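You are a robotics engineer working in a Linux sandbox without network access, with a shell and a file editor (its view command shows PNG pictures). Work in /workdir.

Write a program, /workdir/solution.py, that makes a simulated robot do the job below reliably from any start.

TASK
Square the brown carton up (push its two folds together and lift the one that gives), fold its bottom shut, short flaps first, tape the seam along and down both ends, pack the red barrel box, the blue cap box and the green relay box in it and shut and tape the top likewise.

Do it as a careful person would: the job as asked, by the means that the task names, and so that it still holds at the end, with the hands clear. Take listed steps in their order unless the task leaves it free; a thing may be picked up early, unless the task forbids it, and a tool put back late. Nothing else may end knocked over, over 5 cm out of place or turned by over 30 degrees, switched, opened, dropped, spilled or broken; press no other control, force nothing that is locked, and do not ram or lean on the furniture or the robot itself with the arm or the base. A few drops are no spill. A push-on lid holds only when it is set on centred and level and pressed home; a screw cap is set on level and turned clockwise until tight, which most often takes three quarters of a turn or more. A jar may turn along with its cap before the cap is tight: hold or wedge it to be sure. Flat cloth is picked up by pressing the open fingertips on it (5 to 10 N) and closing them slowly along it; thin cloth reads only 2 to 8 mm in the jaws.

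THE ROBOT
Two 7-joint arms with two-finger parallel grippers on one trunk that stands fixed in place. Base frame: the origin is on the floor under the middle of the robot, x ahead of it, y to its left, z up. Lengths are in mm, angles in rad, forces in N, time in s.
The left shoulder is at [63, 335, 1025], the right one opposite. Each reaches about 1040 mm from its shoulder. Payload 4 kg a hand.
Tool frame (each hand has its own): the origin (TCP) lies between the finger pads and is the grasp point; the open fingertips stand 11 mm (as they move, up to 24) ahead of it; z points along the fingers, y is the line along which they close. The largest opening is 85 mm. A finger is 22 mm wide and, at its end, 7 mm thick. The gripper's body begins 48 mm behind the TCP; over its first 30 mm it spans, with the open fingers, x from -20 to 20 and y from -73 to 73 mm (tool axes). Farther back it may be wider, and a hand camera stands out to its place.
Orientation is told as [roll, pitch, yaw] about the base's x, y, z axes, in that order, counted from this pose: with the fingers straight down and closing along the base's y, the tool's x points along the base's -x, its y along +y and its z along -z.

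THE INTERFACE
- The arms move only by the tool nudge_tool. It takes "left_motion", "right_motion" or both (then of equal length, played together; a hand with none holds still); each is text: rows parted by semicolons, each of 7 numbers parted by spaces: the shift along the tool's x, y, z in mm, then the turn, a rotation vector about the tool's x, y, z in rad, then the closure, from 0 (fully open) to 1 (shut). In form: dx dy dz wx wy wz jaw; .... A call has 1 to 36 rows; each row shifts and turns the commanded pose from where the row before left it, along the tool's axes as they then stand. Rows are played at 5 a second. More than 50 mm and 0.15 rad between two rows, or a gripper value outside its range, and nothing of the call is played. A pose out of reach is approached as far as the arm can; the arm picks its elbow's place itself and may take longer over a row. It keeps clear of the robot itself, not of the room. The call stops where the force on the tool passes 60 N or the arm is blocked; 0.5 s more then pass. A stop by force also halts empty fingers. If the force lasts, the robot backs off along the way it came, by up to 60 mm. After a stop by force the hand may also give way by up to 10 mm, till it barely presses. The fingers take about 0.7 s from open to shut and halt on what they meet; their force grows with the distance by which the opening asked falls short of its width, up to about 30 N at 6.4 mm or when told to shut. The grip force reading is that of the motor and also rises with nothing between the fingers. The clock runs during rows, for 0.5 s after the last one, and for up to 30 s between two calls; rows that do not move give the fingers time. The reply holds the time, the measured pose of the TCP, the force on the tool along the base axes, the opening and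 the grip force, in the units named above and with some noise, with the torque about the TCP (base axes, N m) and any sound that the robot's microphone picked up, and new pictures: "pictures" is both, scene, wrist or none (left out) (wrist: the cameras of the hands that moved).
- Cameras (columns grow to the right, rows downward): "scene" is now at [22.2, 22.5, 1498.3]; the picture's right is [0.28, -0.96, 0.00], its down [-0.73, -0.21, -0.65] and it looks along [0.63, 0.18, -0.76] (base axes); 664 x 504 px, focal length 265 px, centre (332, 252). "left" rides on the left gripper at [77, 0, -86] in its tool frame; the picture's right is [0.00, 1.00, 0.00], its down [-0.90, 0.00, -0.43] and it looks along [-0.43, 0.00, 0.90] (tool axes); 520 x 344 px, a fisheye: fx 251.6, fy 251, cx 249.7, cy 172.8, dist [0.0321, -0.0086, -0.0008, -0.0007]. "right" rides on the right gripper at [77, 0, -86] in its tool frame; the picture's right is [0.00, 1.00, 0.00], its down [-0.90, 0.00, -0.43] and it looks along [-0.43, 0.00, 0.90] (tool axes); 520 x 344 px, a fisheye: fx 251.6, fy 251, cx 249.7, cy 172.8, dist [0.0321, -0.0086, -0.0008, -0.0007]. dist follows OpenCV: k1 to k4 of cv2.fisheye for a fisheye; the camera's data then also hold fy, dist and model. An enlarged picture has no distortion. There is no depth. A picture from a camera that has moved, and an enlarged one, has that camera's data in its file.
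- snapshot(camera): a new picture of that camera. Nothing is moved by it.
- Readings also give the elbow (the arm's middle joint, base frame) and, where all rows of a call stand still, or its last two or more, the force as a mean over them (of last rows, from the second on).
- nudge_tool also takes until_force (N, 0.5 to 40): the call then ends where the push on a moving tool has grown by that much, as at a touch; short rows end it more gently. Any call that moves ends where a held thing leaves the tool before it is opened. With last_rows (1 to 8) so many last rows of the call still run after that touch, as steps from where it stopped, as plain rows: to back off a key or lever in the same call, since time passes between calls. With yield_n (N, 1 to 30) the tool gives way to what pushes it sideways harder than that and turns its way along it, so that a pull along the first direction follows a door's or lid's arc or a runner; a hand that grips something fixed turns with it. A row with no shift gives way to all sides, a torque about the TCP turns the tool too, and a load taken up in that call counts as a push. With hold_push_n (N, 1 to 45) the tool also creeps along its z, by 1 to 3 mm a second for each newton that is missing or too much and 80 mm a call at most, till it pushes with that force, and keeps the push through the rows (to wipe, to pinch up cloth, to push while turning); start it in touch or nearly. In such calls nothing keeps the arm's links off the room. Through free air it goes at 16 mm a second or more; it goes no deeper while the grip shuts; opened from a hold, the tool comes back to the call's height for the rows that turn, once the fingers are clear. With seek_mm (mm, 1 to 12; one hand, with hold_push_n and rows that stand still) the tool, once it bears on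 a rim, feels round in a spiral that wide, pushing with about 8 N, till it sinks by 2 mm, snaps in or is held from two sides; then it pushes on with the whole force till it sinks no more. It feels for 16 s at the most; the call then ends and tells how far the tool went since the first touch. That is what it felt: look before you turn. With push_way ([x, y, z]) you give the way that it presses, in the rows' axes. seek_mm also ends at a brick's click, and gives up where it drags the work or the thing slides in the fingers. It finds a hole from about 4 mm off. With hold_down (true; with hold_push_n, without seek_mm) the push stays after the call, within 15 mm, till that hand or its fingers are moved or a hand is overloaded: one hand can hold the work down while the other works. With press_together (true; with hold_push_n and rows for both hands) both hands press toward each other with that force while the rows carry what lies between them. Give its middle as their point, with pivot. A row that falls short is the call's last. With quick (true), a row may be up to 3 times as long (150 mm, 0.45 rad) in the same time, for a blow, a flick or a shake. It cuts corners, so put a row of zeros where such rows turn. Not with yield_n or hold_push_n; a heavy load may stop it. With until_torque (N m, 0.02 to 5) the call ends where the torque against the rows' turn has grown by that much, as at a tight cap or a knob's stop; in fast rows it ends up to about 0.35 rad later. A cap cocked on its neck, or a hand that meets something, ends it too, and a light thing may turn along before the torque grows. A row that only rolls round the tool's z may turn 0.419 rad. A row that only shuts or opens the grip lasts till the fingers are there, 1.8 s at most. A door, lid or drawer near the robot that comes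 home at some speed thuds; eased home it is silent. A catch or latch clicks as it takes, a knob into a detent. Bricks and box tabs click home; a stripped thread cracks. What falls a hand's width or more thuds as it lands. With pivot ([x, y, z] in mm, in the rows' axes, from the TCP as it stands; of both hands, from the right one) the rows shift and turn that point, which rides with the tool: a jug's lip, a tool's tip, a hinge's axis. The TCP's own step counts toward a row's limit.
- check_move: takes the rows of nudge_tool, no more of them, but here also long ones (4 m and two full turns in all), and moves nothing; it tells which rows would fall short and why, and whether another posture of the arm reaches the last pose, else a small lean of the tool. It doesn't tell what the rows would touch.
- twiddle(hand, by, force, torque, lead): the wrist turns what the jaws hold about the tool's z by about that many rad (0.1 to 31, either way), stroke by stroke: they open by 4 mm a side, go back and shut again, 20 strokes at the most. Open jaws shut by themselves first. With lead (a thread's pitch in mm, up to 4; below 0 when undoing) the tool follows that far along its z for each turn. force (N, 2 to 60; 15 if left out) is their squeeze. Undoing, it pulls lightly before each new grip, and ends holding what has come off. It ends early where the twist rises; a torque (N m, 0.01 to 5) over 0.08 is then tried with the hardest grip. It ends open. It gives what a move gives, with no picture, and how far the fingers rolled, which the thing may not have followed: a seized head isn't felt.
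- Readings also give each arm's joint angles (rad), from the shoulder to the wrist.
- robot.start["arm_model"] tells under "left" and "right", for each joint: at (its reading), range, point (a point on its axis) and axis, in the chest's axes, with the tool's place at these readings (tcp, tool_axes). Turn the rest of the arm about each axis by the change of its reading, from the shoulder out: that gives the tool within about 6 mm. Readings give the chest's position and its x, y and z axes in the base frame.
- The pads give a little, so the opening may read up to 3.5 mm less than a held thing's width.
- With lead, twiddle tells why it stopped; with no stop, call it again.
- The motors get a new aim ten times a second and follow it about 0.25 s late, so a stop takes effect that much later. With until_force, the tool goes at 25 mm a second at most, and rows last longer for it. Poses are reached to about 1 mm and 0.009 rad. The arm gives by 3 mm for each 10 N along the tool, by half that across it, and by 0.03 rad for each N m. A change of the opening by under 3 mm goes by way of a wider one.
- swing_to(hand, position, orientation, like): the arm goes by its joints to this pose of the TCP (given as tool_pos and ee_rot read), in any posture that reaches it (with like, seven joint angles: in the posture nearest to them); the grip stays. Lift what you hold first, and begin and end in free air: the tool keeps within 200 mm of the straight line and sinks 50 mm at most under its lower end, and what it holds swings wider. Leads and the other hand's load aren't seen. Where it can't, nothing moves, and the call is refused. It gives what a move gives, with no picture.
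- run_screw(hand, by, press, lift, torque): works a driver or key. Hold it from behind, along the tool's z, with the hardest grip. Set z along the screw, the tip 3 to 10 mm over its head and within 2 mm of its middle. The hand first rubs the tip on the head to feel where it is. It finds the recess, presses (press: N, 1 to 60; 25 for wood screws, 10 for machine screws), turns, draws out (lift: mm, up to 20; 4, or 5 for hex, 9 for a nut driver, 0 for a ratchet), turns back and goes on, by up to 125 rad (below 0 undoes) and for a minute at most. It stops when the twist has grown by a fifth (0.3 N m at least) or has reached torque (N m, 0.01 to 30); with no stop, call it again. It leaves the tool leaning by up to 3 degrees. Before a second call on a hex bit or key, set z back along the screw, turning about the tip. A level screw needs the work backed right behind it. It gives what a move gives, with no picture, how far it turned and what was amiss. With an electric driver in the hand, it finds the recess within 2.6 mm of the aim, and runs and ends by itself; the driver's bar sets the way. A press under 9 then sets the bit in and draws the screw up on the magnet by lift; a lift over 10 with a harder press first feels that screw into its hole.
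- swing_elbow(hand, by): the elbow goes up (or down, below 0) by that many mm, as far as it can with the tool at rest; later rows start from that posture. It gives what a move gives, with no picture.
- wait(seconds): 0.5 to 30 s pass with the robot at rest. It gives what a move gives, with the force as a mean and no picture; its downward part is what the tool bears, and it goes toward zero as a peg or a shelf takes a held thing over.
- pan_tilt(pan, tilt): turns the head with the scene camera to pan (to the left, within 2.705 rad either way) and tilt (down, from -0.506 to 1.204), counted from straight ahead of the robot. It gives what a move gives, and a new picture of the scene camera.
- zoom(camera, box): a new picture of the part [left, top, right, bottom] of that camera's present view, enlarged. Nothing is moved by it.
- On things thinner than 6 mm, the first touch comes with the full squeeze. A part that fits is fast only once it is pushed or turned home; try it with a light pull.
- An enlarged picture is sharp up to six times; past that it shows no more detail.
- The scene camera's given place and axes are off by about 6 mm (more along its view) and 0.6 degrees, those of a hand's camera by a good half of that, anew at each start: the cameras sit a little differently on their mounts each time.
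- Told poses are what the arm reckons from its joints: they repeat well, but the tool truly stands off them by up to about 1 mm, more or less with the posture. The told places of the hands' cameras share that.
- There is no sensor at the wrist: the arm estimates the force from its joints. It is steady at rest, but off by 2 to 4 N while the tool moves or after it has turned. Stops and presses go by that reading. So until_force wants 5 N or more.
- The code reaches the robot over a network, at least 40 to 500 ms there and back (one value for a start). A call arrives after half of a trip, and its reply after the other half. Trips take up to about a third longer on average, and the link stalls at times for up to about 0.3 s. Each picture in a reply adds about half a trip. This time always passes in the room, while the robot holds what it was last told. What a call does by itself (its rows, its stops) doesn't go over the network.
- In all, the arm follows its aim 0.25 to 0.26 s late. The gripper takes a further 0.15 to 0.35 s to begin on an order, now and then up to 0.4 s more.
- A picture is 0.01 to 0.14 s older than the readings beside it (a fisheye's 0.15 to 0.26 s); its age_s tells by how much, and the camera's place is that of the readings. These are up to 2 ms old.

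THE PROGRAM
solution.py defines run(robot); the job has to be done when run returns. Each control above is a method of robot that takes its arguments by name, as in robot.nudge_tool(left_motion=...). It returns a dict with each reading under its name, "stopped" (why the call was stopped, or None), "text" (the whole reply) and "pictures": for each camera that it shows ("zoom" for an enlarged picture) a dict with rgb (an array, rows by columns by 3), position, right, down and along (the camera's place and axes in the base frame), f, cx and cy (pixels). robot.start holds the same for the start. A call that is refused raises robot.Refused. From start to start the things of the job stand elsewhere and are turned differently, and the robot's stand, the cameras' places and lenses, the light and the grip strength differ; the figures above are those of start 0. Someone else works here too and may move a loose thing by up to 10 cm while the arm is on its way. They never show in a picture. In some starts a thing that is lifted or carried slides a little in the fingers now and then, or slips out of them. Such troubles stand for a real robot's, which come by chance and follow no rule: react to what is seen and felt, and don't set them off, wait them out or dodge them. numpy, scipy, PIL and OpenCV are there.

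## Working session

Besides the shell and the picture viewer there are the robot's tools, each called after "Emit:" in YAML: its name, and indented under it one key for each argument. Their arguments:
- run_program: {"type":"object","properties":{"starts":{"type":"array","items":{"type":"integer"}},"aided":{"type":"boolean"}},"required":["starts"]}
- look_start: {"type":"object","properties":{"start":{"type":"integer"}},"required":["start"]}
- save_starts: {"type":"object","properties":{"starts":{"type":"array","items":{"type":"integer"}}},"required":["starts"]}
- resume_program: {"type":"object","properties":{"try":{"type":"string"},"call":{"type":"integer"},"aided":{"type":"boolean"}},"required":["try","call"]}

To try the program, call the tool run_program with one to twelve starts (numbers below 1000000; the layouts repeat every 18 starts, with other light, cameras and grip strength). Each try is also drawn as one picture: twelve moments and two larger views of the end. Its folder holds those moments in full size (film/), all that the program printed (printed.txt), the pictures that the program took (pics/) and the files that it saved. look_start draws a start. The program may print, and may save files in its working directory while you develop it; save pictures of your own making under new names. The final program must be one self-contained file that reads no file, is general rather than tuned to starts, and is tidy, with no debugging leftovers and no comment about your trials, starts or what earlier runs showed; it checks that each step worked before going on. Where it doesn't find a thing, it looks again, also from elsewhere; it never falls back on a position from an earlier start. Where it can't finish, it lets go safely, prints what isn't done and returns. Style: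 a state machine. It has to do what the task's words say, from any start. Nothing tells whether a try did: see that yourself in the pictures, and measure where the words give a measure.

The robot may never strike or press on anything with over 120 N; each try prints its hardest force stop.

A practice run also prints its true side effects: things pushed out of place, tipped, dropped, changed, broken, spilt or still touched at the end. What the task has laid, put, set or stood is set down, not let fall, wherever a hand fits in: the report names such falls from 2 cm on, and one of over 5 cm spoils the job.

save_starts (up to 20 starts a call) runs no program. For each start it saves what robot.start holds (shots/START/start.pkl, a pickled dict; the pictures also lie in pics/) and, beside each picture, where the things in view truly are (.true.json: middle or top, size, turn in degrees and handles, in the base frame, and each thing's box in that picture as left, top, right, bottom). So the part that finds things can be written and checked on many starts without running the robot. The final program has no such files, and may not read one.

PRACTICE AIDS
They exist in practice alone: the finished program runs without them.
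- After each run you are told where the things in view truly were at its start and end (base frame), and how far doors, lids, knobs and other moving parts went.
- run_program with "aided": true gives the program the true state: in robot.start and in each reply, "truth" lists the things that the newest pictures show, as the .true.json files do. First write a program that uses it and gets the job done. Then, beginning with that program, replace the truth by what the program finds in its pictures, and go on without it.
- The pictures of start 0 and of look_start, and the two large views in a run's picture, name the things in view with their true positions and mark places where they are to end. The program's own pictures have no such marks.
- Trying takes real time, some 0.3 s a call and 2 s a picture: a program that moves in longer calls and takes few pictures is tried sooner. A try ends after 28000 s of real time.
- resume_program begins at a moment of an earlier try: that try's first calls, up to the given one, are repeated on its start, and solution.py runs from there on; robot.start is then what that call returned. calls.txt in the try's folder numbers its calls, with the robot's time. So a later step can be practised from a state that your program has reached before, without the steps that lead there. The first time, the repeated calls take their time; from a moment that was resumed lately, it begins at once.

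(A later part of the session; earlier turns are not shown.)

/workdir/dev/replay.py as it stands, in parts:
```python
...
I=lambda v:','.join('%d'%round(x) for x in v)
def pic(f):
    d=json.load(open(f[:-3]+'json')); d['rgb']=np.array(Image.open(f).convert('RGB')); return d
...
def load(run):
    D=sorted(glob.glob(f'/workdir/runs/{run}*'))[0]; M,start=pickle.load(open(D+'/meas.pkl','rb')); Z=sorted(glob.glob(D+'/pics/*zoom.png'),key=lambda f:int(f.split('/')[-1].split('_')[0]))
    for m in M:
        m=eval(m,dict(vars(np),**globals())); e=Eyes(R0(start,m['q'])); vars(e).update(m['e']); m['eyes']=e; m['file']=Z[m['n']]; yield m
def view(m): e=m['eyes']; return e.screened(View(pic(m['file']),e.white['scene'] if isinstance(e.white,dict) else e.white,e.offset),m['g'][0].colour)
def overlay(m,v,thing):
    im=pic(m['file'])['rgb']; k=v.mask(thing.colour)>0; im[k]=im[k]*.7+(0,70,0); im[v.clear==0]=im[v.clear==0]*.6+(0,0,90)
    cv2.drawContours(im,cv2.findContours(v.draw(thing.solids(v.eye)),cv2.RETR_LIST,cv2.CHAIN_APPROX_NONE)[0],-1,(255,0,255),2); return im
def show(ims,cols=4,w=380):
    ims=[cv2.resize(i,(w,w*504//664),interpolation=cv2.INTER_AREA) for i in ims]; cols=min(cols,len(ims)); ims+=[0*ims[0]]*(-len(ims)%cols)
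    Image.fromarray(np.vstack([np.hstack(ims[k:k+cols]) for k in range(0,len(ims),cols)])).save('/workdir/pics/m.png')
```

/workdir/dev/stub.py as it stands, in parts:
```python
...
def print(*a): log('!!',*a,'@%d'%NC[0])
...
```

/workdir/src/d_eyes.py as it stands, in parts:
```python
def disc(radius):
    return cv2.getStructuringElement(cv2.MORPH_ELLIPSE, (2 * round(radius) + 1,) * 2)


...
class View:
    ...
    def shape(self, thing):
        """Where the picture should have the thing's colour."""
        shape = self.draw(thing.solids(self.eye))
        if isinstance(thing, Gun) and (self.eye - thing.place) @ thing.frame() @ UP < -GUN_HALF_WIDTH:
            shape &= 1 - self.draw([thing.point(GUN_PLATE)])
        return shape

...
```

```bash
cd /workdir && sed -n 1,350p src/e_job.py
```

```text
def squeeze_pose(hand, centre, frame, half, roll, slant=48):
    """Both fingertips on the wall that lies half from the centre, on the hand's side."""
    inward, back = -SIDE[hand] * LEFT, turn(LEFT, roll) @ UP
    R = frame @ axes(inward * cosd(slant) - back * sind(slant), -back)
    return tips_at(centre - frame @ inward * half, R, .18, edge=-1)


def on_flap(carton, kind, hand, angle, gap=0):
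    """Shut fingertips on the outside of the upper flap on the hand's side."""
    if kind == 'short':
        hinge, lean, radius = vec(HALF_LENGTH, 0, SHORT_HINGE), .06, 48
    else:
        hinge = vec(0, HALF_WIDTH, LONG_HINGE)
        lean, radius = np.interp(angle, (0, 60), (.2, .58)), np.interp(angle, (45, 90), (57, 45))
    inward = -unit(hinge * (1, 1, 0))
    R = axes(inward * lean - UP, -inward)
    along, normal = UP * cosd(angle) + inward * sind(angle), UP * sind(angle) - inward * cosd(angle)
    tip = hinge + radius * along + (SKIN + 11 * abs(normal @ R[:, 0]) + gap) * normal
    mirror = turn(UP, 0 if hand == 'left' else 180)
    return tips_at(carton.point(*mirror @ tip), carton.frame() @ mirror @ R, SHUT)


def gun_pose(roller, frame):
    """The hand that holds the gun so turned, with its roller at this place."""
    return Pose(roller + frame @ (GUN_GRIP - GUN_ROLLER), frame @ GUN_HAND, SHUT)


def gun_raising(gun, end):
    """The hand's way from the lying gun to the fraction end of upright.

    Held level, the gun would turn in the fingers, so its roller rests on the table at first.
    """
    first, last = gun.point(GUN_ROLLER), vec(min(gun.place[0], 540), -265, 0)
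    path = []
    for t in np.arange(0, end + .01, .05):
        frame = blend(gun.frame(), turn(UP, -15) @ GUN_UPRIGHT, t)
        roller, level = first + (last - first) * t, min(frame[2, 2], 1)
        roller[2] = TABLE - 1 + 27 * level + ROLLER_RADIUS * np.sqrt(1 - level ** 2)
        path.append(gun_pose(roller + UP * (150 * max(0, t - LIFT_OFF) + 3 * (t == 0)), frame))
    return path


class Job:
    """The state machine: each state does one step, checks it and returns the next state."""

    MOST_VISITS = 7  # to a state, between two finished steps
    MOST_SETBACKS = 5  # in a row

    def __init__(self, robot):
        self.rig = Rig(robot)
        self.eyes = Eyes(self.rig)
        self.to_do = ['square the carton', 'fold the bottom shut', 'tape the bottom',
                      *(f'pack the {colour} box' for colour in BOXES), 'fold the top shut', 'tape the top']
        self.visits = collections.Counter()
        self.interrupted = None  # the state that met the last trouble
        self.carton = self.before_tumble = self.gun = self.gun_home = None
        self.turning_spot = self.taping_spot = self.packing_spot = None
        self.loose, self.packed = [], []
        self.hub = None  # how the gun looked in the hand when it was taken

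    def run(self, state):
        setbacks = 0
        while state and setbacks < self.MOST_SETBACKS and self.visits[state] < self.MOST_VISITS:
            working = state != self.recover
            self.visits[state] += working
            try:
                state = state()
                setbacks *= not working
            except Trouble as trouble:
                print(f'{state.__name__}: {trouble}')
                if working:
                    self.interrupted = state
                state, setbacks = self.recover, setbacks + 1
        if state:
            self.give_up()

    def done(self, step):
        if step in self.to_do:
            self.to_do.remove(step)
            self.visits.clear()

    def upper_side(self):
        return 'top' if self.packed else 'bottom'

    def recover(self):
        """Free the hands after a trouble, and choose the state to go on from."""
        self.back_off()
        if self.rig.held['right']:
            return self.lay_gun_down
        if self.rig.held['left']:
            return self.pack_box
        return {self.square: self.check_stance, self.turn_over: self.check_stance,
                self.tape: self.inspect_tape, self.lay_gun_down: self.inspect_tape,
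                self.tip_gun: self.fetch_gun, self.flip_gun: self.fetch_gun,
                self.drag_box: self.take_box, self.pack_box: self.take_box,
                self.look_inside: self.take_box}.get(self.interrupted, self.interrupted)

    def give_up(self):
        """Put down what the hands hold, take them clear, and tell what is not done."""
        steps = [self.back_off, self.rig.held['right'] and self.lay_gun_down,
                 self.rig.held['left'] and self.put_box_back, self.park]
        for step in filter(None, steps):
            try:
                step()
            except Trouble as trouble:
                print(f'{step.__name__}: {trouble}')
        print('Not done:', ', '.join(self.to_do or ['put the tape gun back']))

    # Moves that several states share.

    def back_off(self):
        """Open the empty hands a little, and draw them away from what they may bear on."""
        rig = self.rig
        low = {h: rig.measured(h, min(rig.aim[h].jaw, .5)) for h in HANDS
               if not rig.held[h] and rig.aim[h].p[2] < TABLE + 260}
        paths = {h: [pose, rig.within_reach(h, pose.moved(-30 * pose.R[:, 2]))] for h, pose in low.items()}
        with contextlib.suppress(OutOfReach):
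            rig.move(paths, step=6)

    def park(self):
        """Take the hands up and out of the camera's view."""
        rig = self.rig
        for hand in HANDS:
            aim = rig.aim[hand]
            home = Pose(vec(430, 350 * SIDE[hand], TABLE + 350), axes(-UP, AHEAD), SHUT if rig.held[hand] else .5)
            if aim.p[2] < TABLE + 220:
                with contextlib.suppress(OutOfReach):
                    rig.go(hand, rig.within_reach(hand, aim.moved(UP * (TABLE + 240 - aim.p[2]))))
            if np.linalg.norm(aim.p - home.p) > 10:
                rig.swing(hand, home)

    def look(self, *free):
        """Find the carton anew, with the hands out of the way."""
        self.park()
        self.carton = self.eyes.find(self.carton, free=free)
        return self.carton

    def hover(self, pose_of):
        """Bring both hands over the carton, and see that it is still there."""
        for hand in HANDS:
            self.rig.swing(hand, pose_of(hand).moved(60 * UP))
        self.rig.both(lambda h: [self.rig.within_reach(h, pose_of(h))])
        self.eyes.confirm(self.carton)

    def steer(self, pose, *goals):
        """Pinch a flap with each hand, and lead the carton over the table through the goals."""
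        rig, first = self.rig, self.carton
        self.hover(lambda h: pose(h, first, 45, .25))
        rig.both(lambda h: [pose(h, first, 0, .25)], guard=15)
        rig.both(lambda h: [pose(h, first, 0, SHUT)])
        if not all(1.5 < rig.width(hand) < 9 for hand in HANDS):
            raise Trouble('a hand has missed its flap')
        for last in goals:
            rig.both(lambda h: [pose(h, first.toward(last, t), 2, SHUT) for t in np.linspace(0, 1, 13)], step=15)
            first = self.carton = last
            if last is not goals[-1]:
                rig.wait(CREASE_TIME)
        rig.both(lambda h: [pose(h, first, 0, SHUT), pose(h, first, 0, .5)])
        rig.both(lambda h: [rig.within_reach(h, pose(h, first, height, .5)) for height in (45, 90)])

    def carry(self, last, angle=0):
        """Come to the carton from both sides, and set it down elsewhere, tumbled by an angle."""
        first = self.carton
        roll = (510 - first.place[0]) / (9 if angle else 5.5) - angle / 2
        frame, (_, half, height) = turn(UP, first.heading()), first.extent()
        self.hover(lambda h: squeeze_pose(h, first.place + 170 * UP, frame, half + 50, roll + angle / 2, 60))
        self.rig.both(lambda h: [squeeze_pose(h, first.place + height * UP, frame, half + gap, roll)
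                                 for gap in (35, 15)])
        self.tumble(last, roll, angle)

    def tumble(self, last, roll, angle):
        """Squeeze the carton between the hands, roll them on by an angle, and set it down."""
        rig, first = self.rig, self.carton
        half = first.extent()[1]

        def pose(hand, t, lift, gap):
            frame = turn(UP, first.heading() * (1 - t) + wrap(last.yaw, 90) * t)
            height = first.extent() @ np.abs(turn(LEFT, angle * t) @ UP)
            centre = first.place + (last.place - first.place) * t + UP * (height + lift)
            return squeeze_pose(hand, centre, frame, half + gap, roll + angle * t)

        rig.both(lambda h: [pose(h, 0, 0, -6)], step=5)
        if rig.lag('left')[1] - rig.lag('right')[1] < 5:
            raise Trouble('the carton is not between the hands')
        self.before_tumble, self.carton = first, last
        rig.both(lambda h: [pose(h, t, 12 if angle else 3, -6) for t in np.linspace(0, 1, 16)], step=15)
        rig.both(lambda h: [pose(h, 1, -2, -6)], step=3)
        rig.both(lambda h: [pose(h, 1, 0, 25)], step=5)
        over, frame = last.place + 230 * UP, turn(UP, wrap(last.yaw, 90))
        rig.both(lambda h: [squeeze_pose(h, over, frame, half + 50, roll + angle / 2, 60)])

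    def pick(self, hand, thing, grasp, widths):
        """Close a hand on a thing that lies on the table, and check that it is between the fingers."""
        rig = self.rig
        rig.swing(hand, grasp.moved(200 * UP), swivel=30 * (hand == 'right'))
        rig.go(hand, rig.within_reach(hand, grasp.moved(55 * UP)), guard=15)
        self.eyes.confirm(thing)
        rig.go(hand, grasp, guard=15)
        rig.go(hand, grasp.gripping(SHUT))
        if not widths[0] < rig.width(hand) < widths[1]:
            rig.go(hand, grasp)
            raise Trouble(f'the {thing.name} is not well between the fingers')
        rig.held[hand] = rig.width(hand)

    def put(self, hand, *path, jaw):
        """Slide what a hand holds along a path close over the table, and let it go."""
        self.rig.go(hand, *(pose.gripping(SHUT) for pose in path), step=12)
        self.rig.let_go(hand, jaw)

    # Squaring the carton.

    def survey(self):
        """Find the things, calibrate the camera and choose where to work."""
        rig, eyes = self.rig, self.eyes
        self.park()
        flat = self.carton = eyes.search(Carton('lying', TABLE * UP, 90, shear=88))
        sightings = []
        for across, height in ((-50, 60), (55, 60), (-45, 260)):
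            for hand in HANDS:
                behind = flat.place + flat.frame() @ vec(120 * SIDE[hand] - 75, across, 0)
                ray = eyes.scene['position'] - behind
                rig.swing(hand, tips_at(behind + ray * height / ray[2], axes(-UP, -ray), SHUT))
            sightings += filter(None, map(eyes.sight_tips, HANDS))
        eyes.calibrate(sightings)
        self.before_tumble = self.look()
        self.gun = self.gun_home = eyes.search(Gun(TABLE * UP, 0))
        eyes.note_drawings()
        self.loose = [eyes.search(Box(colour, TABLE * UP, 0)) for colour in BOXES]
        front, right = eyes.table_edge() + 125, self.gun.place[1]
        self.turning_spot = vec(max(front, 508), right + 378, TABLE)
        self.taping_spot = vec(front, max(right + 285, -85), TABLE)
        self.packing_spot = vec(max(front, 450), max(right + 285, -115), TABLE)
        return self.lay_out

    def lay_out(self):
        """Slide the flat carton to where both hands have room at its folds."""
        rig, flat = self.rig, self.look()
        goal = flat._replace(place=self.turning_spot, yaw=90)
        if distance(flat, goal) < 10 and abs(flat.yaw - goal.yaw) < 3:
            return self.square

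        def pose(hand, t, height):
            carton = flat.toward(goal, t)
            tip = carton.place + carton.frame() @ vec(150 * SIDE[hand] - 75, 0, height - SIDE[hand])
            return tips_at(tip, carton.frame() @ axes(-UP, SIDE[hand] * AHEAD), .35)

        self.hover(lambda h: pose(h, 0, 50))
        rig.both(lambda h: [pose(h, 0, 4)], step=6)
        rig.both(lambda h: [pose(h, t, 4) for t in np.linspace(0, 1, 6)], step=12)
        self.carton = goal
        return self.lay_out

    def square(self):
        """Push the folds together, lift the one that gives, and stand the tube bottom up."""
        rig, flat = self.rig, self.look('shear')
        place, frame = flat.place, turn(UP, flat.heading())
        opened, roll = 90 - flat.shear if flat.shear < 80 else 2, (510 - place[0]) / 9 - 45
        if opened == 2 and np.linalg.norm(place - self.turning_spot) > 25:
            return self.lay_out

        def at_fold(hand, angle, push=0):
            if hand == 'right':
                tip = vec(-12, push - FOLD - SHORT_WALL * cosd(angle) - 2 * SKIN * sind(angle),
                          SHORT_WALL * sind(angle) - 4.2 - np.clip(angle - 40, 0, 22))
                return tips_at(place + frame @ tip, frame @ turn(AHEAD, -4) @ axes(-UP, -LEFT), .35, edge=-1)
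            lean = np.interp(angle, (60, 75, 88), (5, 15, 28))
            tip = vec(0, FOLD + 2 * SKIN * sind(angle) - push, 1 + 22 * sind(lean))
            return tips_at(place + frame @ tip, frame @ turn(AHEAD, -lean) @ axes(-UP, LEFT), .35, edge=-1)

        def at_wall(hand, height, gap, *slope):
            return squeeze_pose(hand, place + (HALF_WIDTH + height) * UP, frame, HALF_LENGTH + SKIN + gap, *slope)

        def at_left_wall(angle, gap=1):
            return at_wall('left', -48, 0, roll).moved(frame @ turn(AHEAD, 90 - angle) @ vec(0, gap, 48))

        self.hover(lambda h: at_fold(h, opened, -10).moved(50 * UP))
        rig.both(lambda h: [at_fold(h, opened, -10)], guard=15)
        if opened == 2:
            rig.both(lambda h: [at_fold(h, 2, 28).moved(-1.5 * UP)], step=5)
        arc = ((5, 28), (9, 28), (14, 20), (20, 10), (30, 5), (45, 2), (60, 0), (75, 0), (88, 0))
        rig.both(lambda h: [at_fold(h, *point) for point in arc if point[0] > opened], step=8)
        if not self.eyes.measure([flat._replace(shear=2)]):
            rig.both(lambda h: [at_fold(h, angle, -5) for angle, _ in arc[::-1]], step=8)
            raise Trouble('the carton has not opened')
        self.carton = flat._replace(shear=40)
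        rig.wait(CREASE_TIME)
        # Half open, the tube stands by itself while the left hand moves up its wall.
        rig.both(lambda h: [at_fold(h, angle) for angle in (75, 60, 46)], step=8)
        rig.go('left', at_fold('left', 46, -8).moved(15 * UP), at_fold('left', 46, -8).moved(170 * UP))
        rig.swing('left', at_left_wall(46, 30).moved(130 * UP))
        rig.go('left', at_left_wall(46, 30), at_left_wall(46), step=12)
        angles = (53, 60, 68, 75, 82, 88)
        rig.move({'left': [at_left_wall(a) for a in angles], 'right': [at_fold('right', a) for a in angles]}, step=8)
        down_the_wall = (35, 1, roll + 57, 70), (10, 1, roll + 45), (0, 0, roll)
        rig.go('right', *(at_wall('right', *spot) for spot in down_the_wall), step=10)
        self.tumble(Carton('inverted', self.turning_spot, 90, shear=25), roll, 90)
        return self.check_stance

    def check_stance(self):
        """See on which side the carton has come to rest, and go on from there."""
        self.park()
        self.carton = self.before_tumble = self.eyes.find(self.carton, self.before_tumble, free=('shear',))
        return {'lying': self.square, 'on end': self.turn_over, 'upright': self.turn_to_pack,
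                'inverted': self.turn_over if self.carton.long > 45 else self.true_up}[self.carton.stance]

    def true_up(self):
        """Pinch both short flaps and shear the tube past square, so that it stays square."""
        seen, goal = self.look('shear'), Carton('inverted', self.turning_spot, 90)
        if abs(seen.shear) < 3 + self.visits[self.true_up] and abs(seen.yaw - goal.yaw) < 10:
            self.done('square the carton')
            return self.fold_short

        def pose(hand, carton, height, jaw):
            across, lean = -carton.frame() @ carton.across(), 25 if hand == 'left' else 0
            point = carton.point(SIDE[hand] * HALF_LENGTH, 0, SHORT_HINGE + 62 + height)
            return Pose(point, axes(across * sind(lean) - UP * cosd(lean), across), jaw)

        past = goal._replace(yaw=70, shear=-46) if seen.shear > 0 else goal._replace(shear=-2 * seen.shear)
        self.steer(pose, past, goal)
        return self.true_up

    # Folding the flaps.

    def fold_short(self):
        """Fold the short flaps well past shut, so that they spring back to about level."""
        rig, carton = self.rig, self.look('shear')
        end = 130 if self.packed else 153
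        self.hover(lambda h: on_flap(carton, 'short', h, 0, 20).moved(50 * UP))
        rig.both(lambda h: [on_flap(carton, 'short', h, 0, 20)], guard=15)
        rig.both(lambda h: [on_flap(carton, 'short', h, a) for a in np.linspace(0, end, 14)], touch=25)
        self.release_flaps('short', end)
        # Lying flaps catch more light than the inside of the carton between them.
        spots = np.array([[self.carton.point(x + dx, y, SHORT_HINGE + 4) for dx in (-12, 0, 12) for y in (-35, -25)]
                          for x in (-75, 0, 75)])
        left, inside, right = np.median(self.eyes.view_of([self.carton]).colours_at(spots)[..., 0], axis=1)
        if not self.carton.short or min(left, right) < 1.4 * inside:
            raise Trouble('the short flaps are not folded')
        return self.turn_to_tape

    def release_flaps(self, kind, angle):
        """Let two folded flaps take a set, and let them go."""
        rig, carton = self.rig, self.carton
        rig.wait(CREASE_TIME)
        rig.both(lambda h: [on_flap(carton, kind, h, a) for a in np.linspace(.8 * angle, angle / 2, 5)])
        rig.both(lambda h: [rig.aim[h].moved(80 * UP)])
        self.park()
        self.carton = self.eyes.find(carton._replace(**{kind: SET * angle}), carton, free=('long',))
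```

```bash
cd /workdir && sed -n 351,690p src/e_job.py; cat src/f_run.py; cat dev/stub.py dev/main.py; cat dev/logs.py
```

```text
    def taping_pose(self):
        """The carton with its seam turned so that the right arm reaches both ends."""
        yaw = ((512 if self.packed else 532) - self.taping_spot[0]) / 6.1
        return self.carton._replace(place=self.taping_spot, yaw=yaw, shear=0)

    def stands_to_tape(self):
        goal = self.taping_pose()
        return distance(self.carton, goal) < 12 and abs(self.carton.yaw - goal.yaw) < 4

    def turn_by_flaps(self, goal):
        def pose(hand, carton, height, jaw):
            point = carton.point(60 * SIDE[hand] - 15, HALF_WIDTH * SIDE[hand], LONG_HINGE + 62 + height)
            return Pose(point, carton.frame() @ axes(-UP, AHEAD), jaw)

        self.look('shear')
        self.steer(pose, goal)

    def turn_to_tape(self):
        self.turn_by_flaps(self.taping_pose())
        return self.fold_long

    def fold_long(self):
        """Fold the long flaps down on the short ones."""
        rig, carton = self.rig, self.look('shear', 'long')

        def pose(hand, angle, gap=0):
            return on_flap(carton, 'long', hand, angle, gap)

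        if distance(carton, self.taping_pose()) > 30 and carton.long < 10:
            return self.turn_to_tape
        self.hover(lambda h: pose(h, 0, 20).moved(50 * UP))
        rig.go('right', pose('right', 0, 20))
        if self.packed:
            # Over the boxes the short flaps take too little set, and would jam the long ones.
            # The left hand holds them down, and the carton still, until one long flap lies on them.
            tip = carton.place + carton.frame() @ vec(0, 31, FLOOR + self.packed[-1].size()[2] - 8)
            hold = tips_at(tip, carton.frame() @ axes(-UP, LEFT), .75)
            rig.go('left', pose('left', 0, 20).moved(65 * UP), hold.moved(180 * UP), hold.moved(70 * UP))
            rig.go('left', hold, touch=20)
            rig.go('right', *(pose('right', a) for a in np.linspace(0, 60, 9)), step=4, guard=40)
            rig.go('left', hold.moved(180 * UP), pose('left', 0, 20).moved(65 * UP), step=15)
            rig.go('right', *(pose('right', a, (60 - a) / 4) for a in np.linspace(60, 90, 5)), step=12)
        rig.go('left', pose('left', 0, 20))
        hands = HANDS[:1] if self.packed else HANDS
        rig.move({h: [pose(h, a, -a / 18) for a in np.linspace(0, 90, 12)] for h in hands}, step=5, guard=28)
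        self.release_flaps('long', 90)
        if self.carton.long < 35:
            raise Trouble('the long flaps are not folded')
        self.done(f'fold the {self.upper_side()} shut')
        return self.take_gun

    # Taping.

    def gun_is_home(self):
        self.gun = self.eyes.find(*on_each_side(self.gun))
        return distance(self.gun, self.gun_home) < 30 and abs(wrap(self.gun.yaw - self.gun_home.yaw)) < 12

    def fetch_gun(self):
        """Slide a gun that has been moved or dropped back to its place."""
        self.park()
        if self.gun_is_home():
            if self.gun.roll:
                return self.flip_gun if self.gun.roll == 180 else self.tip_gun
            return self.take_gun if self.to_do else None
        gun, home = self.gun, self.gun_home
        angle = np.clip(wrap(home.yaw - gun.yaw), -100, 100)
        facing = AHEAD if abs(wrap(gun.yaw + angle / 2)) < 80 else -AHEAD

        def pose(place, yaw, lift):
            x, y, z = gun._replace(place=place, yaw=yaw).point(GUN_NECK)
            return Pose(vec(x, y, max(z, TABLE + 34) + lift), turn(UP, yaw) @ axes(-UP, facing), .4)

        self.pick('right', gun, pose(gun.place, gun.yaw, 0), GUN_WIDTHS + 12 * abs(sind(gun.roll)))
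        self.put('right', pose(gun.place, gun.yaw, 2),
                 *(pose(home.place, gun.yaw + a, 2) for a in np.linspace(0, angle, 7)), jaw=.4)
        self.gun = gun._replace(place=home.place, yaw=gun.yaw + angle)
        return self.fetch_gun

    def tip_gun(self):
        """Ease a gun that stands on its edge over, so that it lies hub up."""
        rig, hub = self.rig, self.gun.frame() @ UP
        beside = tips_at(self.gun.point(GUN_ROLL) + 55 * hub + 35 * UP, axes(-UP, AHEAD), SHUT)
        rig.swing('right', beside.moved(140 * UP))
        rig.go('right', beside, guard=15)
        rig.go('right', beside.moved(-90 * hub), guard=15)
        self.gun = self.gun._replace(place=self.gun.place - 75 * hub, roll=0)
        return self.fetch_gun

    def flip_gun(self):
        """Lift an upside-down gun by the end of its handle, turn it round and lay it hub up.

        The handle swivels between the fingers.
        """
        gun, length = self.gun, (GUN_ROLLER - GUN_HEEL)[0]

        def pose(foot, yaw, pitch):
            lean = np.interp(pitch, (0, 55, 125, 180), (0, -42, 42, 0))
            R = turn(UP, yaw) @ turn(LEFT, lean) @ axes(-UP, AHEAD)
            height = (GUN_HALF_WIDTH * abs(cosd(pitch)) + (length + ROLLER_RADIUS) * sind(pitch)
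                      + np.interp(pitch, (45, 70, 110, 135), (0, 45, 45, 0)))
            heel = foot + turn(UP, yaw) @ vec(-length * cosd(pitch), 0, height)
            return Pose(heel - np.interp(pitch, (0, 180), (9, 21)) * R[:, 2], R, .4)

        first, yaw = vec(*gun.point(GUN_HEEL + length * AHEAD)[:2], TABLE), wrap(gun.yaw)
        foot = vec(660, gun.place[1] + 25, TABLE)
        self.pick('right', gun, pose(first, yaw, -2.3), GUN_WIDTHS)
        self.put('right', pose(first, yaw, 2), *(pose(foot, yaw, a) for a in np.linspace(2, 90, 12)),
                 *(pose(foot, a, 90) for a in np.linspace(yaw, -155, 3)),
                 *(pose(foot, -155, a) for a in np.linspace(90, 180, 10)), jaw=.4)
        return self.fetch_gun

    def take_gun(self):
        """Grip the gun's handle, and raise it with its roller down."""
        self.look('shear', 'long')
        if not self.stands_to_tape():
            self.carry(self.taping_pose())
            return self.take_gun
        if not self.gun_is_home() or self.gun.roll:
            return self.fetch_gun
        path = gun_raising(self.gun, 1)
        self.pick('right', self.gun, path[0].gripping(.4), GUN_WIDTHS)
        self.hub = self.eyes.hub()
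        self.rig.go('right', *path, step=12)
        return self.tape

    def check_gun(self):
        if np.sum(self.eyes.hub() != self.hub) > .25 * np.sum(self.hub):
            raise Trouble('the tape gun has slid in the fingers')

    def tape(self):
        """Roll tape up the far end, along the seam and down the near end, and cut it there."""
        rig, carton, frame = self.rig, self.carton, self.carton.frame()
        wall = HALF_LENGTH + SKIN + ROLLER_RADIUS

        def at(x, z, lean, y=0):
            return gun_pose(carton.top(x, y, z), frame @ turn(LEFT, lean) @ GUN_UPRIGHT)

        def roll(*points, step=5):
            rig.go('right', *(at(*point) for point in points), step=step, guard=38)

        # The left hand holds the flaps down and the carton still, first ahead of the gun, then behind it.
        both_flaps = tips_at(carton.top(-85, 0, -10), frame @ axes(vec(.35, 0, -1), AHEAD), .3, edge=-1)
        far_half = tips_at(carton.top(75, 20, -10), axes(vec(-.12, -.5, -.85), frame @ AHEAD), SHUT)
        self.check_gun()
        self.eyes.confirm(carton)
        rig.swing('left', both_flaps.moved(140 * UP))
        rig.go('left', both_flaps.moved(70 * UP))
        rig.go('left', both_flaps, step=8)
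        for point in ((50, 50, 0, -170), (wall, 45, 10), (wall + 12, 10, 20), (wall + 4, -37, 40)):
            rig.go('right', at(*point), step=15)
            self.check_gun()
        roll((wall - 9, -40, 42), (wall - 13, 2, 45), step=4)
        roll((wall + 2, 0, 40), (wall + 2, 12, 15), (118, 18, 0), (103, 18, -8))
        self.check_gun()
        roll((103, 6, -8), (10, 6, -8), (10, 11, -8))
        rig.go('left', both_flaps.moved(40 * UP), both_flaps.moved(frame @ vec(0, 90, 50)),
               far_half.moved(frame @ vec(-100, 70, 50)), step=15)
        roll((10, 6, -8), (-60, 6, -8))
        rig.go('left', far_half.moved(frame @ vec(0, 40, 45)), far_half.moved(20 * UP), far_half, step=12)
        roll((-104, 6, -8), (-106, 17, -8))
        self.check_gun()
        roll((-120, 15, -50), (-wall - 4, 5, -72), (-wall - 4, -6, -72))
        roll((9 - wall, -13, -72), (13 - wall, -41, -72), step=4)
        rig.heard.clear()
        for lean in (-50, -45, -41, -37, -33):
            rig.go('right', at(6 - wall, -38, lean))
            if 'snap' in rig.heard and 'rip' not in rig.heard:
                break
            rig.heard.clear()
        rig.go('right', at(-wall - 15, -38, lean), step=15)
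        rig.go('left', far_half.moved(60 * UP), step=15)
        return self.lay_gun_down

    def lay_gun_down(self):
        """Take the gun off the carton and lay it in its place, feeling for the table in case it has slid."""
        rig, carton = self.rig, self.carton
        frame = rig.aim['right'].R @ GUN_HAND.T
        roller = rig.aim['right'].p + frame @ (GUN_ROLLER - GUN_GRIP - 20 * AHEAD)
        beside = carton.frame() @ LEFT * min(0, (carton.place - roller) @ carton.frame() @ LEFT - 150)
        if beside.any():
            clear = gun_pose(roller, blend(frame, GUN_UPRIGHT, .5))
            rig.go('right', clear, clear.moved(beside + 30 * UP), step=15)
        path = gun_raising(self.gun_home, LIFT_OFF)[::-1]
        rig.go('right', path[0].moved(120 * UP), step=15)
        rig.go('right', path[0], touch=8)
        slid = (rig.aim['right'].p - path[0].p)[2] / sind(90 * LIFT_OFF)
        self.gun = self.gun_home
        self.put('right', *(pose.moved(-slid * pose.R @ GUN_HAND.T @ AHEAD) for pose in path), jaw=.4)
        return self.inspect_tape

    def inspect_tape(self):
        """See that tape covers the seam and runs down both ends; else tape again."""
        carton, end = self.look('shear', 'long'), HALF_LENGTH + SKIN
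        view, across = self.eyes.view_of([carton]), carton.frame() @ LEFT
        faintest = min(view.contrast(carton.top(-100, 0, 0), carton.top(100, 0, 0), across),
                       view.contrast(carton.top(-end, 0, -15), carton.top(-end, 0, -48), across))
        if faintest > TAPE_CONTRAST:
            behind = Pose(carton.top(end, 0, 45), carton.frame() @ axes(vec(0, .4, -1), AHEAD), .5)
            self.rig.swing('right', behind.moved(50 * UP))
            self.rig.go('right', self.rig.within_reach('right', behind))
            view = self.eyes.from_hand('right')
            faintest = view.contrast(carton.top(end, 0, -15), carton.top(end, 0, -48), across)
        if faintest <= TAPE_CONTRAST or carton.long < 75:
            print(f'inspect_tape: the {self.upper_side()} is not wholly taped')
            return self.take_gun
        self.carton = carton._replace(short=90, long=90)
        self.done(f'tape the {self.upper_side()}')
        return self.fetch_gun if self.packed else self.turn_over

    # Packing.

    def turn_over(self):
        """Give the carton a quarter turn toward standing on its taped bottom."""
        carton = self.before_tumble = self.look()
        if abs(carton.place[0] - self.turning_spot[0]) > 55:
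            self.carry(carton._replace(place=self.turning_spot, yaw=0))
        else:
            self.carry(Carton('on end' if carton.stance == 'inverted' else 'upright', self.turning_spot, 0), -90)
        return self.check_stance

    def turn_to_pack(self):
        self.turn_by_flaps(Carton('upright', self.packing_spot, 90))
        return self.take_box

    def in_carton(self, y, z, jaw):
        """The hand with a box so far to the left of the carton's middle and above its floor."""
        frame = turn(UP, self.carton.yaw - 90)
        point = self.carton.place + frame @ vec(0, y, FLOOR + BOX_GRIP + z)
        return Pose(point, frame @ turn(AHEAD, y / 9) @ BOX_HAND, jaw)

    def take_box(self):
        """Find the next box and pick it up."""
        carton = self.look('shear')
        if np.linalg.norm(carton.place - self.packing_spot) > 30 or abs(carton.yaw - 90) > 10:
            return self.turn_to_pack
        if not self.loose:
            return self.fold_short
        try:
            box = self.eyes.find(*on_each_side(self.loose[0]))
        except Trouble:
            return self.look_inside
        self.loose = [box, *(self.eyes.measure([other]) or other for other in self.loose[1:])]
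        if self.room_at(box) < 0:
            return self.drag_box
        self.pick('left', box, box.grasp(), BOX_WIDTHS)
        return self.pack_box

    def room_at(self, box):
        """How much room and reach the hand has to spare in picking up a box."""
        grasp = box.grasp()
        fingers = [grasp.p + side * 38 * grasp.R[:, 1] for side in (-1, 1)]
        return min(np.linalg.norm(self.carton.beyond(box.place)) - 90,
                   720 - self.rig.arms['left'].stretch(grasp.moved(20 * UP)),
                   *(np.linalg.norm(other.beyond(finger)) - 15 for other in self.loose[1:] for finger in fingers))

    def drag_box(self):
        """Press the fingertips on the next box, and draw it to the nearest place with room and reach."""
        rig, box = self.rig, self.loose[0]
        front = min(box.place[0], self.taping_spot[0] - 80)
        goals = [box._replace(place=box.place + turn(UP, angle) @ LEFT * length)
                 for length in range(40, 241, 20) for angle in range(0, 360, 30)]
        goal = max((goal for goal in goals if goal.place[0] >= front), key=lambda goal: min(self.room_at(goal), 20))
        outward = self.carton.beyond(box.place)
        lean = unit(outward) if 0 < np.linalg.norm(outward) < 90 else -AHEAD
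        press = tips_at(box.place + (box.size()[2] - 3) * UP, axes(-UP - .47 * lean, AHEAD), SHUT)
        rig.swing('left', press.moved(190 * UP))
        rig.go('left', press.moved(30 * UP), guard=15)
        self.eyes.confirm(box)
        rig.go('left', press, press.moved(goal.place - box.place), step=8)
        self.loose[0] = goal
        return self.take_box

    def look_inside(self):
        """Look in the carton for a box that is not on the table, and take it up again."""
        rig, box = self.rig, self.loose[0]
        rig.swing('left', self.in_carton(0, 200, .3).moved(-30 * AHEAD))
        view, floor = self.eyes.from_hand('left'), self.carton.place + FLOOR * UP
        view.clear = view.draw(self.carton.solids(view.eye)[:1])
        if np.sum(view.mask(box.colour)) < 200 * view.scale(floor) ** 2:
            print(f'look_inside: the {box.name} is not to be seen')
            return self.take_box
        box = view.fit_near(floor + 20 * UP, 140, on_each_side(box._replace(place=floor)))
        if view.misfit(box) < 2 * self.eyes.WORST_FIT and abs(wrap(box.yaw, 180)) < 35 and self.visits[self.look_inside] < 3:
            y = (box.place - floor) @ self.carton.frame() @ AHEAD
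            self.pick('left', box, self.in_carton(y, 0, .25), BOX_WIDTHS)
            return self.pack_box
        return self.count_packed()

    def pack_box(self):
        """Set the box down in the carton: the first on the right, the next on the left, the last between."""
        rig, y = self.rig, (-44, 44, 0)[len(self.packed)]
        over = self.in_carton(0, 185, SHUT)
        raised = rig.aim['left'].moved(UP * (over.p - rig.aim['left'].p)[2])
        rig.go('left', rig.within_reach('left', raised), over.moved(260 * LEFT), step=20)
        self.carton = self.eyes.find(self.carton)
        rig.go('left', self.in_carton(0, 185, SHUT), step=20)
        rig.go('left', self.in_carton(.8 * y, 120, SHUT), guard=12)
        rig.go('left', self.in_carton(y, 60, SHUT), guard=12)
        rig.go('left', self.in_carton(y, -1, SHUT), touch=12)
        if (rig.aim['left'].p - self.in_carton(y, 0, SHUT).p)[2] > 22 and self.visits[self.pack_box] < 3:
            print('pack_box: another box is in the way')
            self.put_box_back()
            return self.make_room
        self.put('left', rig.aim['left'].moved(UP), jaw=.33)
        rig.go('left', rig.aim['left'].moved(36 * UP), self.in_carton(0, 70, .33), self.in_carton(0, 200, .33), step=15)
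        return self.count_packed()

    def count_packed(self):
        self.packed.append(self.loose.pop(0))
        self.done(f'pack the {self.packed[-1].name}')
        return self.make_room if len(self.packed) == 2 else self.take_box

    def make_room(self):
        """Part the boxes with opening fingers, which does not push the carton away."""
        rig = self.rig
        self.look()
        rig.swing('left', self.in_carton(0, 200, .95))
        rig.go('left', self.in_carton(0, 70, .95), step=15)
        if not rig.go('left', self.in_carton(0, 4, .95), touch=20):
            rig.go('left', *(self.in_carton(0, reach_of_tips(jaw) - 20, jaw) for jaw in np.linspace(.8, 0, 9)))
            rig.go('left', self.in_carton(0, 0, .33))
        rig.go('left', self.in_carton(0, 200, .33), step=20)
        return self.take_box

    def put_box_back(self):
        rig, grasp = self.rig, self.loose[0].grasp()
        self.park()
        rig.swing('left', grasp.gripping(SHUT).moved(80 * UP))
        rig.go('left', grasp.gripping(SHUT), touch=8)
        self.put('left', rig.aim['left'], jaw=grasp.jaw)


def run(robot):
    job = Job(robot)
    job.run(job.survey)


import builtins, pickle, sys, functools
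_log=open('log.txt','w'); _tr=open('trace.txt','w')
def log(*a): builtins.print(*a,file=_log,flush=True)
def print(*a): log('!!',*a,'@%d'%NC[0])
np.set_printoptions(precision=1,suppress=True,linewidth=200)
_call=Rig.call; TRUTH={}; NC=[0]; SAVED=[]; MEAS=[]; INHAND={}; LAST={'z':0}
NAMES={'red':'red barrel box','blue':'blue cap box','green':'green relay box','orange and red':'red tape gun'}
I=lambda v:','.join('%d'%round(x) for x in v)
def _line():
    f=sys._getframe(); out=[]
    while f:
        if isinstance(f.f_locals.get('self'),Job) and f.f_code.co_name!='run': out.append('%s:%d'%(f.f_code.co_name,f.f_lineno-f.f_code.co_firstlineno))
        f=f.f_back
    return '/'.join(out[::-1])
def _flaps():
    out=[]
    for n,t in sorted(TRUTH.items()):
        if 'now' in t and abs(t['now'])>4.5 and abs(t['now']-90)>4.5 and n not in('right wall','back wall'): out.append(''.join(w[0] for w in n.split()).upper().replace('BF','b').replace('TF','t')+'=%.0f'%t['now'])
        elif n=='brown carton': out.insert(0,'C%s y%g t%s'%(I(t['centre']),t['yaw'],t.get('tilt')))
    return ' '.join(out)
def call(s,control,**kw):
    NC[0]+=1; o=_call(s,control,**kw); LAST['z']+=control=='zoom'
    if 'truth' in o:
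        TRUTH.clear()
        for t in o['truth']: TRUTH[t['name'].replace('brown carton ','')]=t
    if 'left_elbow' in o:
        builtins.print(NC[0],control[:7],_line(),'t%.0f'%o['time_s'],*['%s p%s q%s F%s w%.0f|'%(h[0],I(s.measured(h,0).p),I(s.joints(h)*100),I(s.force(h)),s.width(h)) for h in HANDS],_flaps(),o.get('heard',''),(o.get('stopped') or '')[:40],file=_tr,flush=True)
        for h in HANDS:
            if not s.held[h]: INHAND.pop(h,None); continue
            m=s.measured(h,0); c=[(np.linalg.norm(vec(*TRUTH[n]['centre'])-m.p),n) for n in NAMES.values() if n in TRUTH]
            if h not in INHAND and c and min(c)[0]<90: INHAND[h]=[min(c)[1],vec(0,0,14*(h=='left'))]
            if h in INHAND and INHAND[h][0] in TRUTH:
                t=TRUTH[INHAND[h][0]]; d=(GUN_HAND if h=='right' else np.eye(3))@m.R.T@(t['centre']-m.p)+(GUN_GRIP if h=='right' else 0)
                if np.linalg.norm(((d-INHAND[h][1])*(1,0,1)))>4: log('  INHAND',t['name'][:9],I(d),'tilt',t.get('tilt'),'@%d'%NC[0],_line(),'w%.0f'%s.width(h)); INHAND[h][1]=d
        if 'thud' in str(o.get('heard')): log('  THUD',NC[0],_line())
    if o.get('stopped') and 'left the tool' not in o['stopped']: log('  STOP',NC[0],_line(),o['stopped'][:60])
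    return o
Rig.call=call
def true(c):
    T=TRUTH
    try:
        if not isinstance(c,Carton): t=T[NAMES[c.colour]]; return c._replace(place=vec(*t['centre'][:2],TABLE),yaw=c.yaw+wrap(t['yaw']-c.yaw))
        if c.stance=='lying': t=T['brown carton']; return c._replace(place=vec(*t['centre'][:2],TABLE),yaw=t['yaw']+180)
        m=(vec(*T['brown carton']['centre'])+T['back wall']['centre'])/2; m[2]=TABLE
        if c.stance=='on end': return c._replace(place=m)
        v=vec(*T['brown carton']['centre'])-T['back wall']['centre']; yaw=c.yaw+wrap(T['brown carton']['yaw']-c.yaw,180)
        return c._replace(place=m,yaw=yaw,shear=wrap(yaw+90-np.degrees(np.arctan2(v[1],v[0])),180))
    except KeyError: return None
_fit=View.fit
def fit(v,g,free=()):
    r=_fit(v,g,free); who=sys._getframe(1).f_code.co_name
    if who=='fit_near': return r
    s=LAST['job'].eyes; t=true(r); m=v.misfit(r,who!='confirm')
    with np.printoptions(precision=4,threshold=10**9): MEAS.append(repr(dict(n=LAST['z']-1,state=LAST['state'],who=who,g=g,free=free,t=t,r=r,m=m,q={h:s.rig.joints(h) for h in HANDS},e={k:v for k,v in vars(s).items() if k not in('rig','scene')})))
    pickle.dump((MEAS,{k:s.rig.robot.start[k] for k in('arm_model','chest position')}),open('meas.pkl','wb'))
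    e=[] if t is None else [*(r.place-t.place)[:2],r.yaw-t.yaw]
    log('  SEE' if m>.17 or max(np.abs(e+[0]))>5.5 else '  see',who[0],getattr(r,'stance',r.colour)[:6],I([*r.place[:2],*r[r._fields.index('yaw'):]]),'m%.2f'%m,'e'+I(e)); return r
View.fit=fit
_cal=Eyes.calibrate
def cal(s,S): _cal(s,S); log('  cal' if len(S)==6 else '  CAL',len(S),s.offset,'edge',s.table_edge())
Eyes.calibrate=cal
_con=View.contrast
def con(v,*a): c=_con(v,*a); log('  C%.2f'%c); return c
View.contrast=con
_hub=Eyes.hub
def hub(s):
    h=_hub(s); r=LAST['job'].hub
    if LAST['state']!='take_gun': log('  H%.0f'%(100*np.sum(h!=r)/max(r.sum(),1)))
    return h
Eyes.hub=hub
def _state(f):
    @functools.wraps(f)
    def g(job):
        s=job.eyes; log('==',f.__name__,NC[0]); LAST.update(state=f.__name__,job=job)
        d={k:v for k,v in vars(job).items() if k not in('rig','eyes','visits','interrupted','hub')}; e={k:v for k,v in vars(s).items() if k not in('rig','scene')}
        with np.printoptions(precision=4,threshold=10**9): SAVED.append((NC[0],f.__name__,repr((d,e,s.rig.held,{h:s.rig.aim[h].jaw for h in HANDS}))))
        pickle.dump(SAVED,open('saved.pkl','wb'))
        try: return f(job)
        except Trouble as t:
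            import traceback; log('  AT','/'.join('%s:%d'%(fr.f_code.co_name,n-fr.f_code.co_firstlineno) for fr,n in list(traceback.walk_tb(t.__traceback__))[1:3])); raise
    return g
for _n in 'recover survey lay_out square check_stance true_up fold_short turn_to_tape fold_long fetch_gun tip_gun flip_gun take_gun tape lay_gun_down inspect_tape turn_over turn_to_pack take_box drag_box look_inside pack_box make_room'.split():
    if hasattr(Job,_n): setattr(Job,_n,_state(getattr(Job,_n)))


def run(robot):
    robot.start.setdefault('pictures',{}); job=Job(robot); state=job.survey
    if RESUME:
        n,name,r=pickle.loads(RESUME); NC[0]=n; d,e,job.rig.held,jaw=eval(r,dict(vars(np),**globals())); vars(job).update(d); vars(job.eyes).update(e); state=getattr(job,name); job.eyes.turn_head(0,.9)
        for h in HANDS: job.rig.aim[h]=job.rig.aim[h].gripping(jaw[h])
    job.run(state)
import sys,glob,re
R=sorted(glob.glob('/workdir/runs/*')); pre=sys.argv[1] if len(sys.argv)>1 else R[-1].split('/')[-1][:3]
AB=dict(survey='sv',lay_out='lo',square='sq',check_stance='cs',true_up='tu',fold_short='fs',turn_to_tape='tt',fold_long='fl',take_gun='tg',tape='T',lay_gun_down='lg',inspect_tape='it',turn_over='to',turn_to_pack='tp',take_box='tb',pack_box='pb',fetch_gun='fg',recover='rec',make_room='mr')
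for d in R:
    if not d.split('/')[-1].startswith(pre): continue
    out=[]
    for l in open(d+'/log.txt'):
        w=l.split()
        if w[0]=='==': out.append(AB.get(w[1],w[1]))
        elif len(sys.argv)<3 and (re.fullmatch(r'H\d',w[0]) or w[0]=='!!' and w[2]=='stopped' or w[:3]==['SEE','m','lying'] and len(out)==1): pass
        elif w[0] not in('see','cal') or len(sys.argv)>2: out.append(' '.join(w) if len(w)==1 else '['+' '.join(w).replace('stopped in ','').replace('the force on the tool','F').replace(' hand','')[:90]+']')
    print(d.split('/')[-1],' '.join(out).replace('sv lo lo sq cs tu tu fs tt fl tg T','A').replace('to cs to cs tp tb pb tb pb mr tb pb tb fs tt fl tg T','B')[:9999 if len(sys.argv)>2 else 1300])
```

```bash
cd /workdir && cat > /tmp/b.py <<'E'
exec(open('/workdir/dev/replay.py').read())
ims=[]
for run in ('062_start200','062_start211','057_start115'):
    for m in load(run):
        if m['g'][0].colour=='blue' and m['who']=='measure' and m['m']>.15:
            v=view(m); print(run,m['state'],round(m['m'],2),I(m['r'].place),m['file'].split('/')[-1])
            hsv=cv2.cvtColor(v.rgb,cv2.COLOR_RGB2HSV); k=cv2.erode(v.shape(m['r']),disc(2))>0
            print('  inside h,s,v pct',[np.percentile(hsv[k][:,i],(5,25,50,75,95)).round(2) for i in range(3)])
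            out=(cv2.dilate(v.shape(m['r']),disc(40))==0)
            print('  outside',[np.percentile(hsv[out][:,i],(5,50,95,99)).round(2) for i in range(3)])
            ims+= [pic(m['file'])['rgb'],overlay(m,v,m['r'])]
            break
show(ims,2,440)
E
python3 /tmp/b.py
```

```text
062_start200 survey 0.21 785,323,740 043_zoom.png
  inside h,s,v pct [array([220.17, 220.67, 221.39, 222.27, 225.67]), array([0.13, 0.5 , 0.71, 0.75, 0.77]), array([0.38, 0.48, 0.58, 0.72, 0.96])]
  outside [array([ 21.38, 218.34, 230.8 , 252.31]), array([0.02, 0.04, 0.38, 0.54]), array([0.56, 0.74, 0.9 , 0.94])]
062_start211 survey 0.21 687,258,740 043_zoom.png
  inside h,s,v pct [array([219.7 , 220.51, 220.9 , 221.46, 223.15]), array([0.16, 0.54, 0.7 , 0.72, 0.75]), array([0.38, 0.45, 0.55, 0.75, 1.09])]
  outside [array([ 23.21, 183.89, 240.29, 353.04]), array([0.  , 0.02, 0.42, 0.67]), array([0.53, 0.76, 0.92, 1.1 ])]
057_start115 survey 0.18 594,111,740 047_zoom.png
  inside h,s,v pct [array([217.35, 220.42, 221.03, 221.94, 223.67]), array([0.07, 0.47, 0.66, 0.71, 0.74]), array([0.41, 0.49, 0.6 , 0.77, 1.04])]
  outside [array([ 31.31, 148.08, 204.94, 212.66]), array([0.01, 0.02, 0.4 , 0.54]), array([0.58, 0.78, 0.96, 1.03])]
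```

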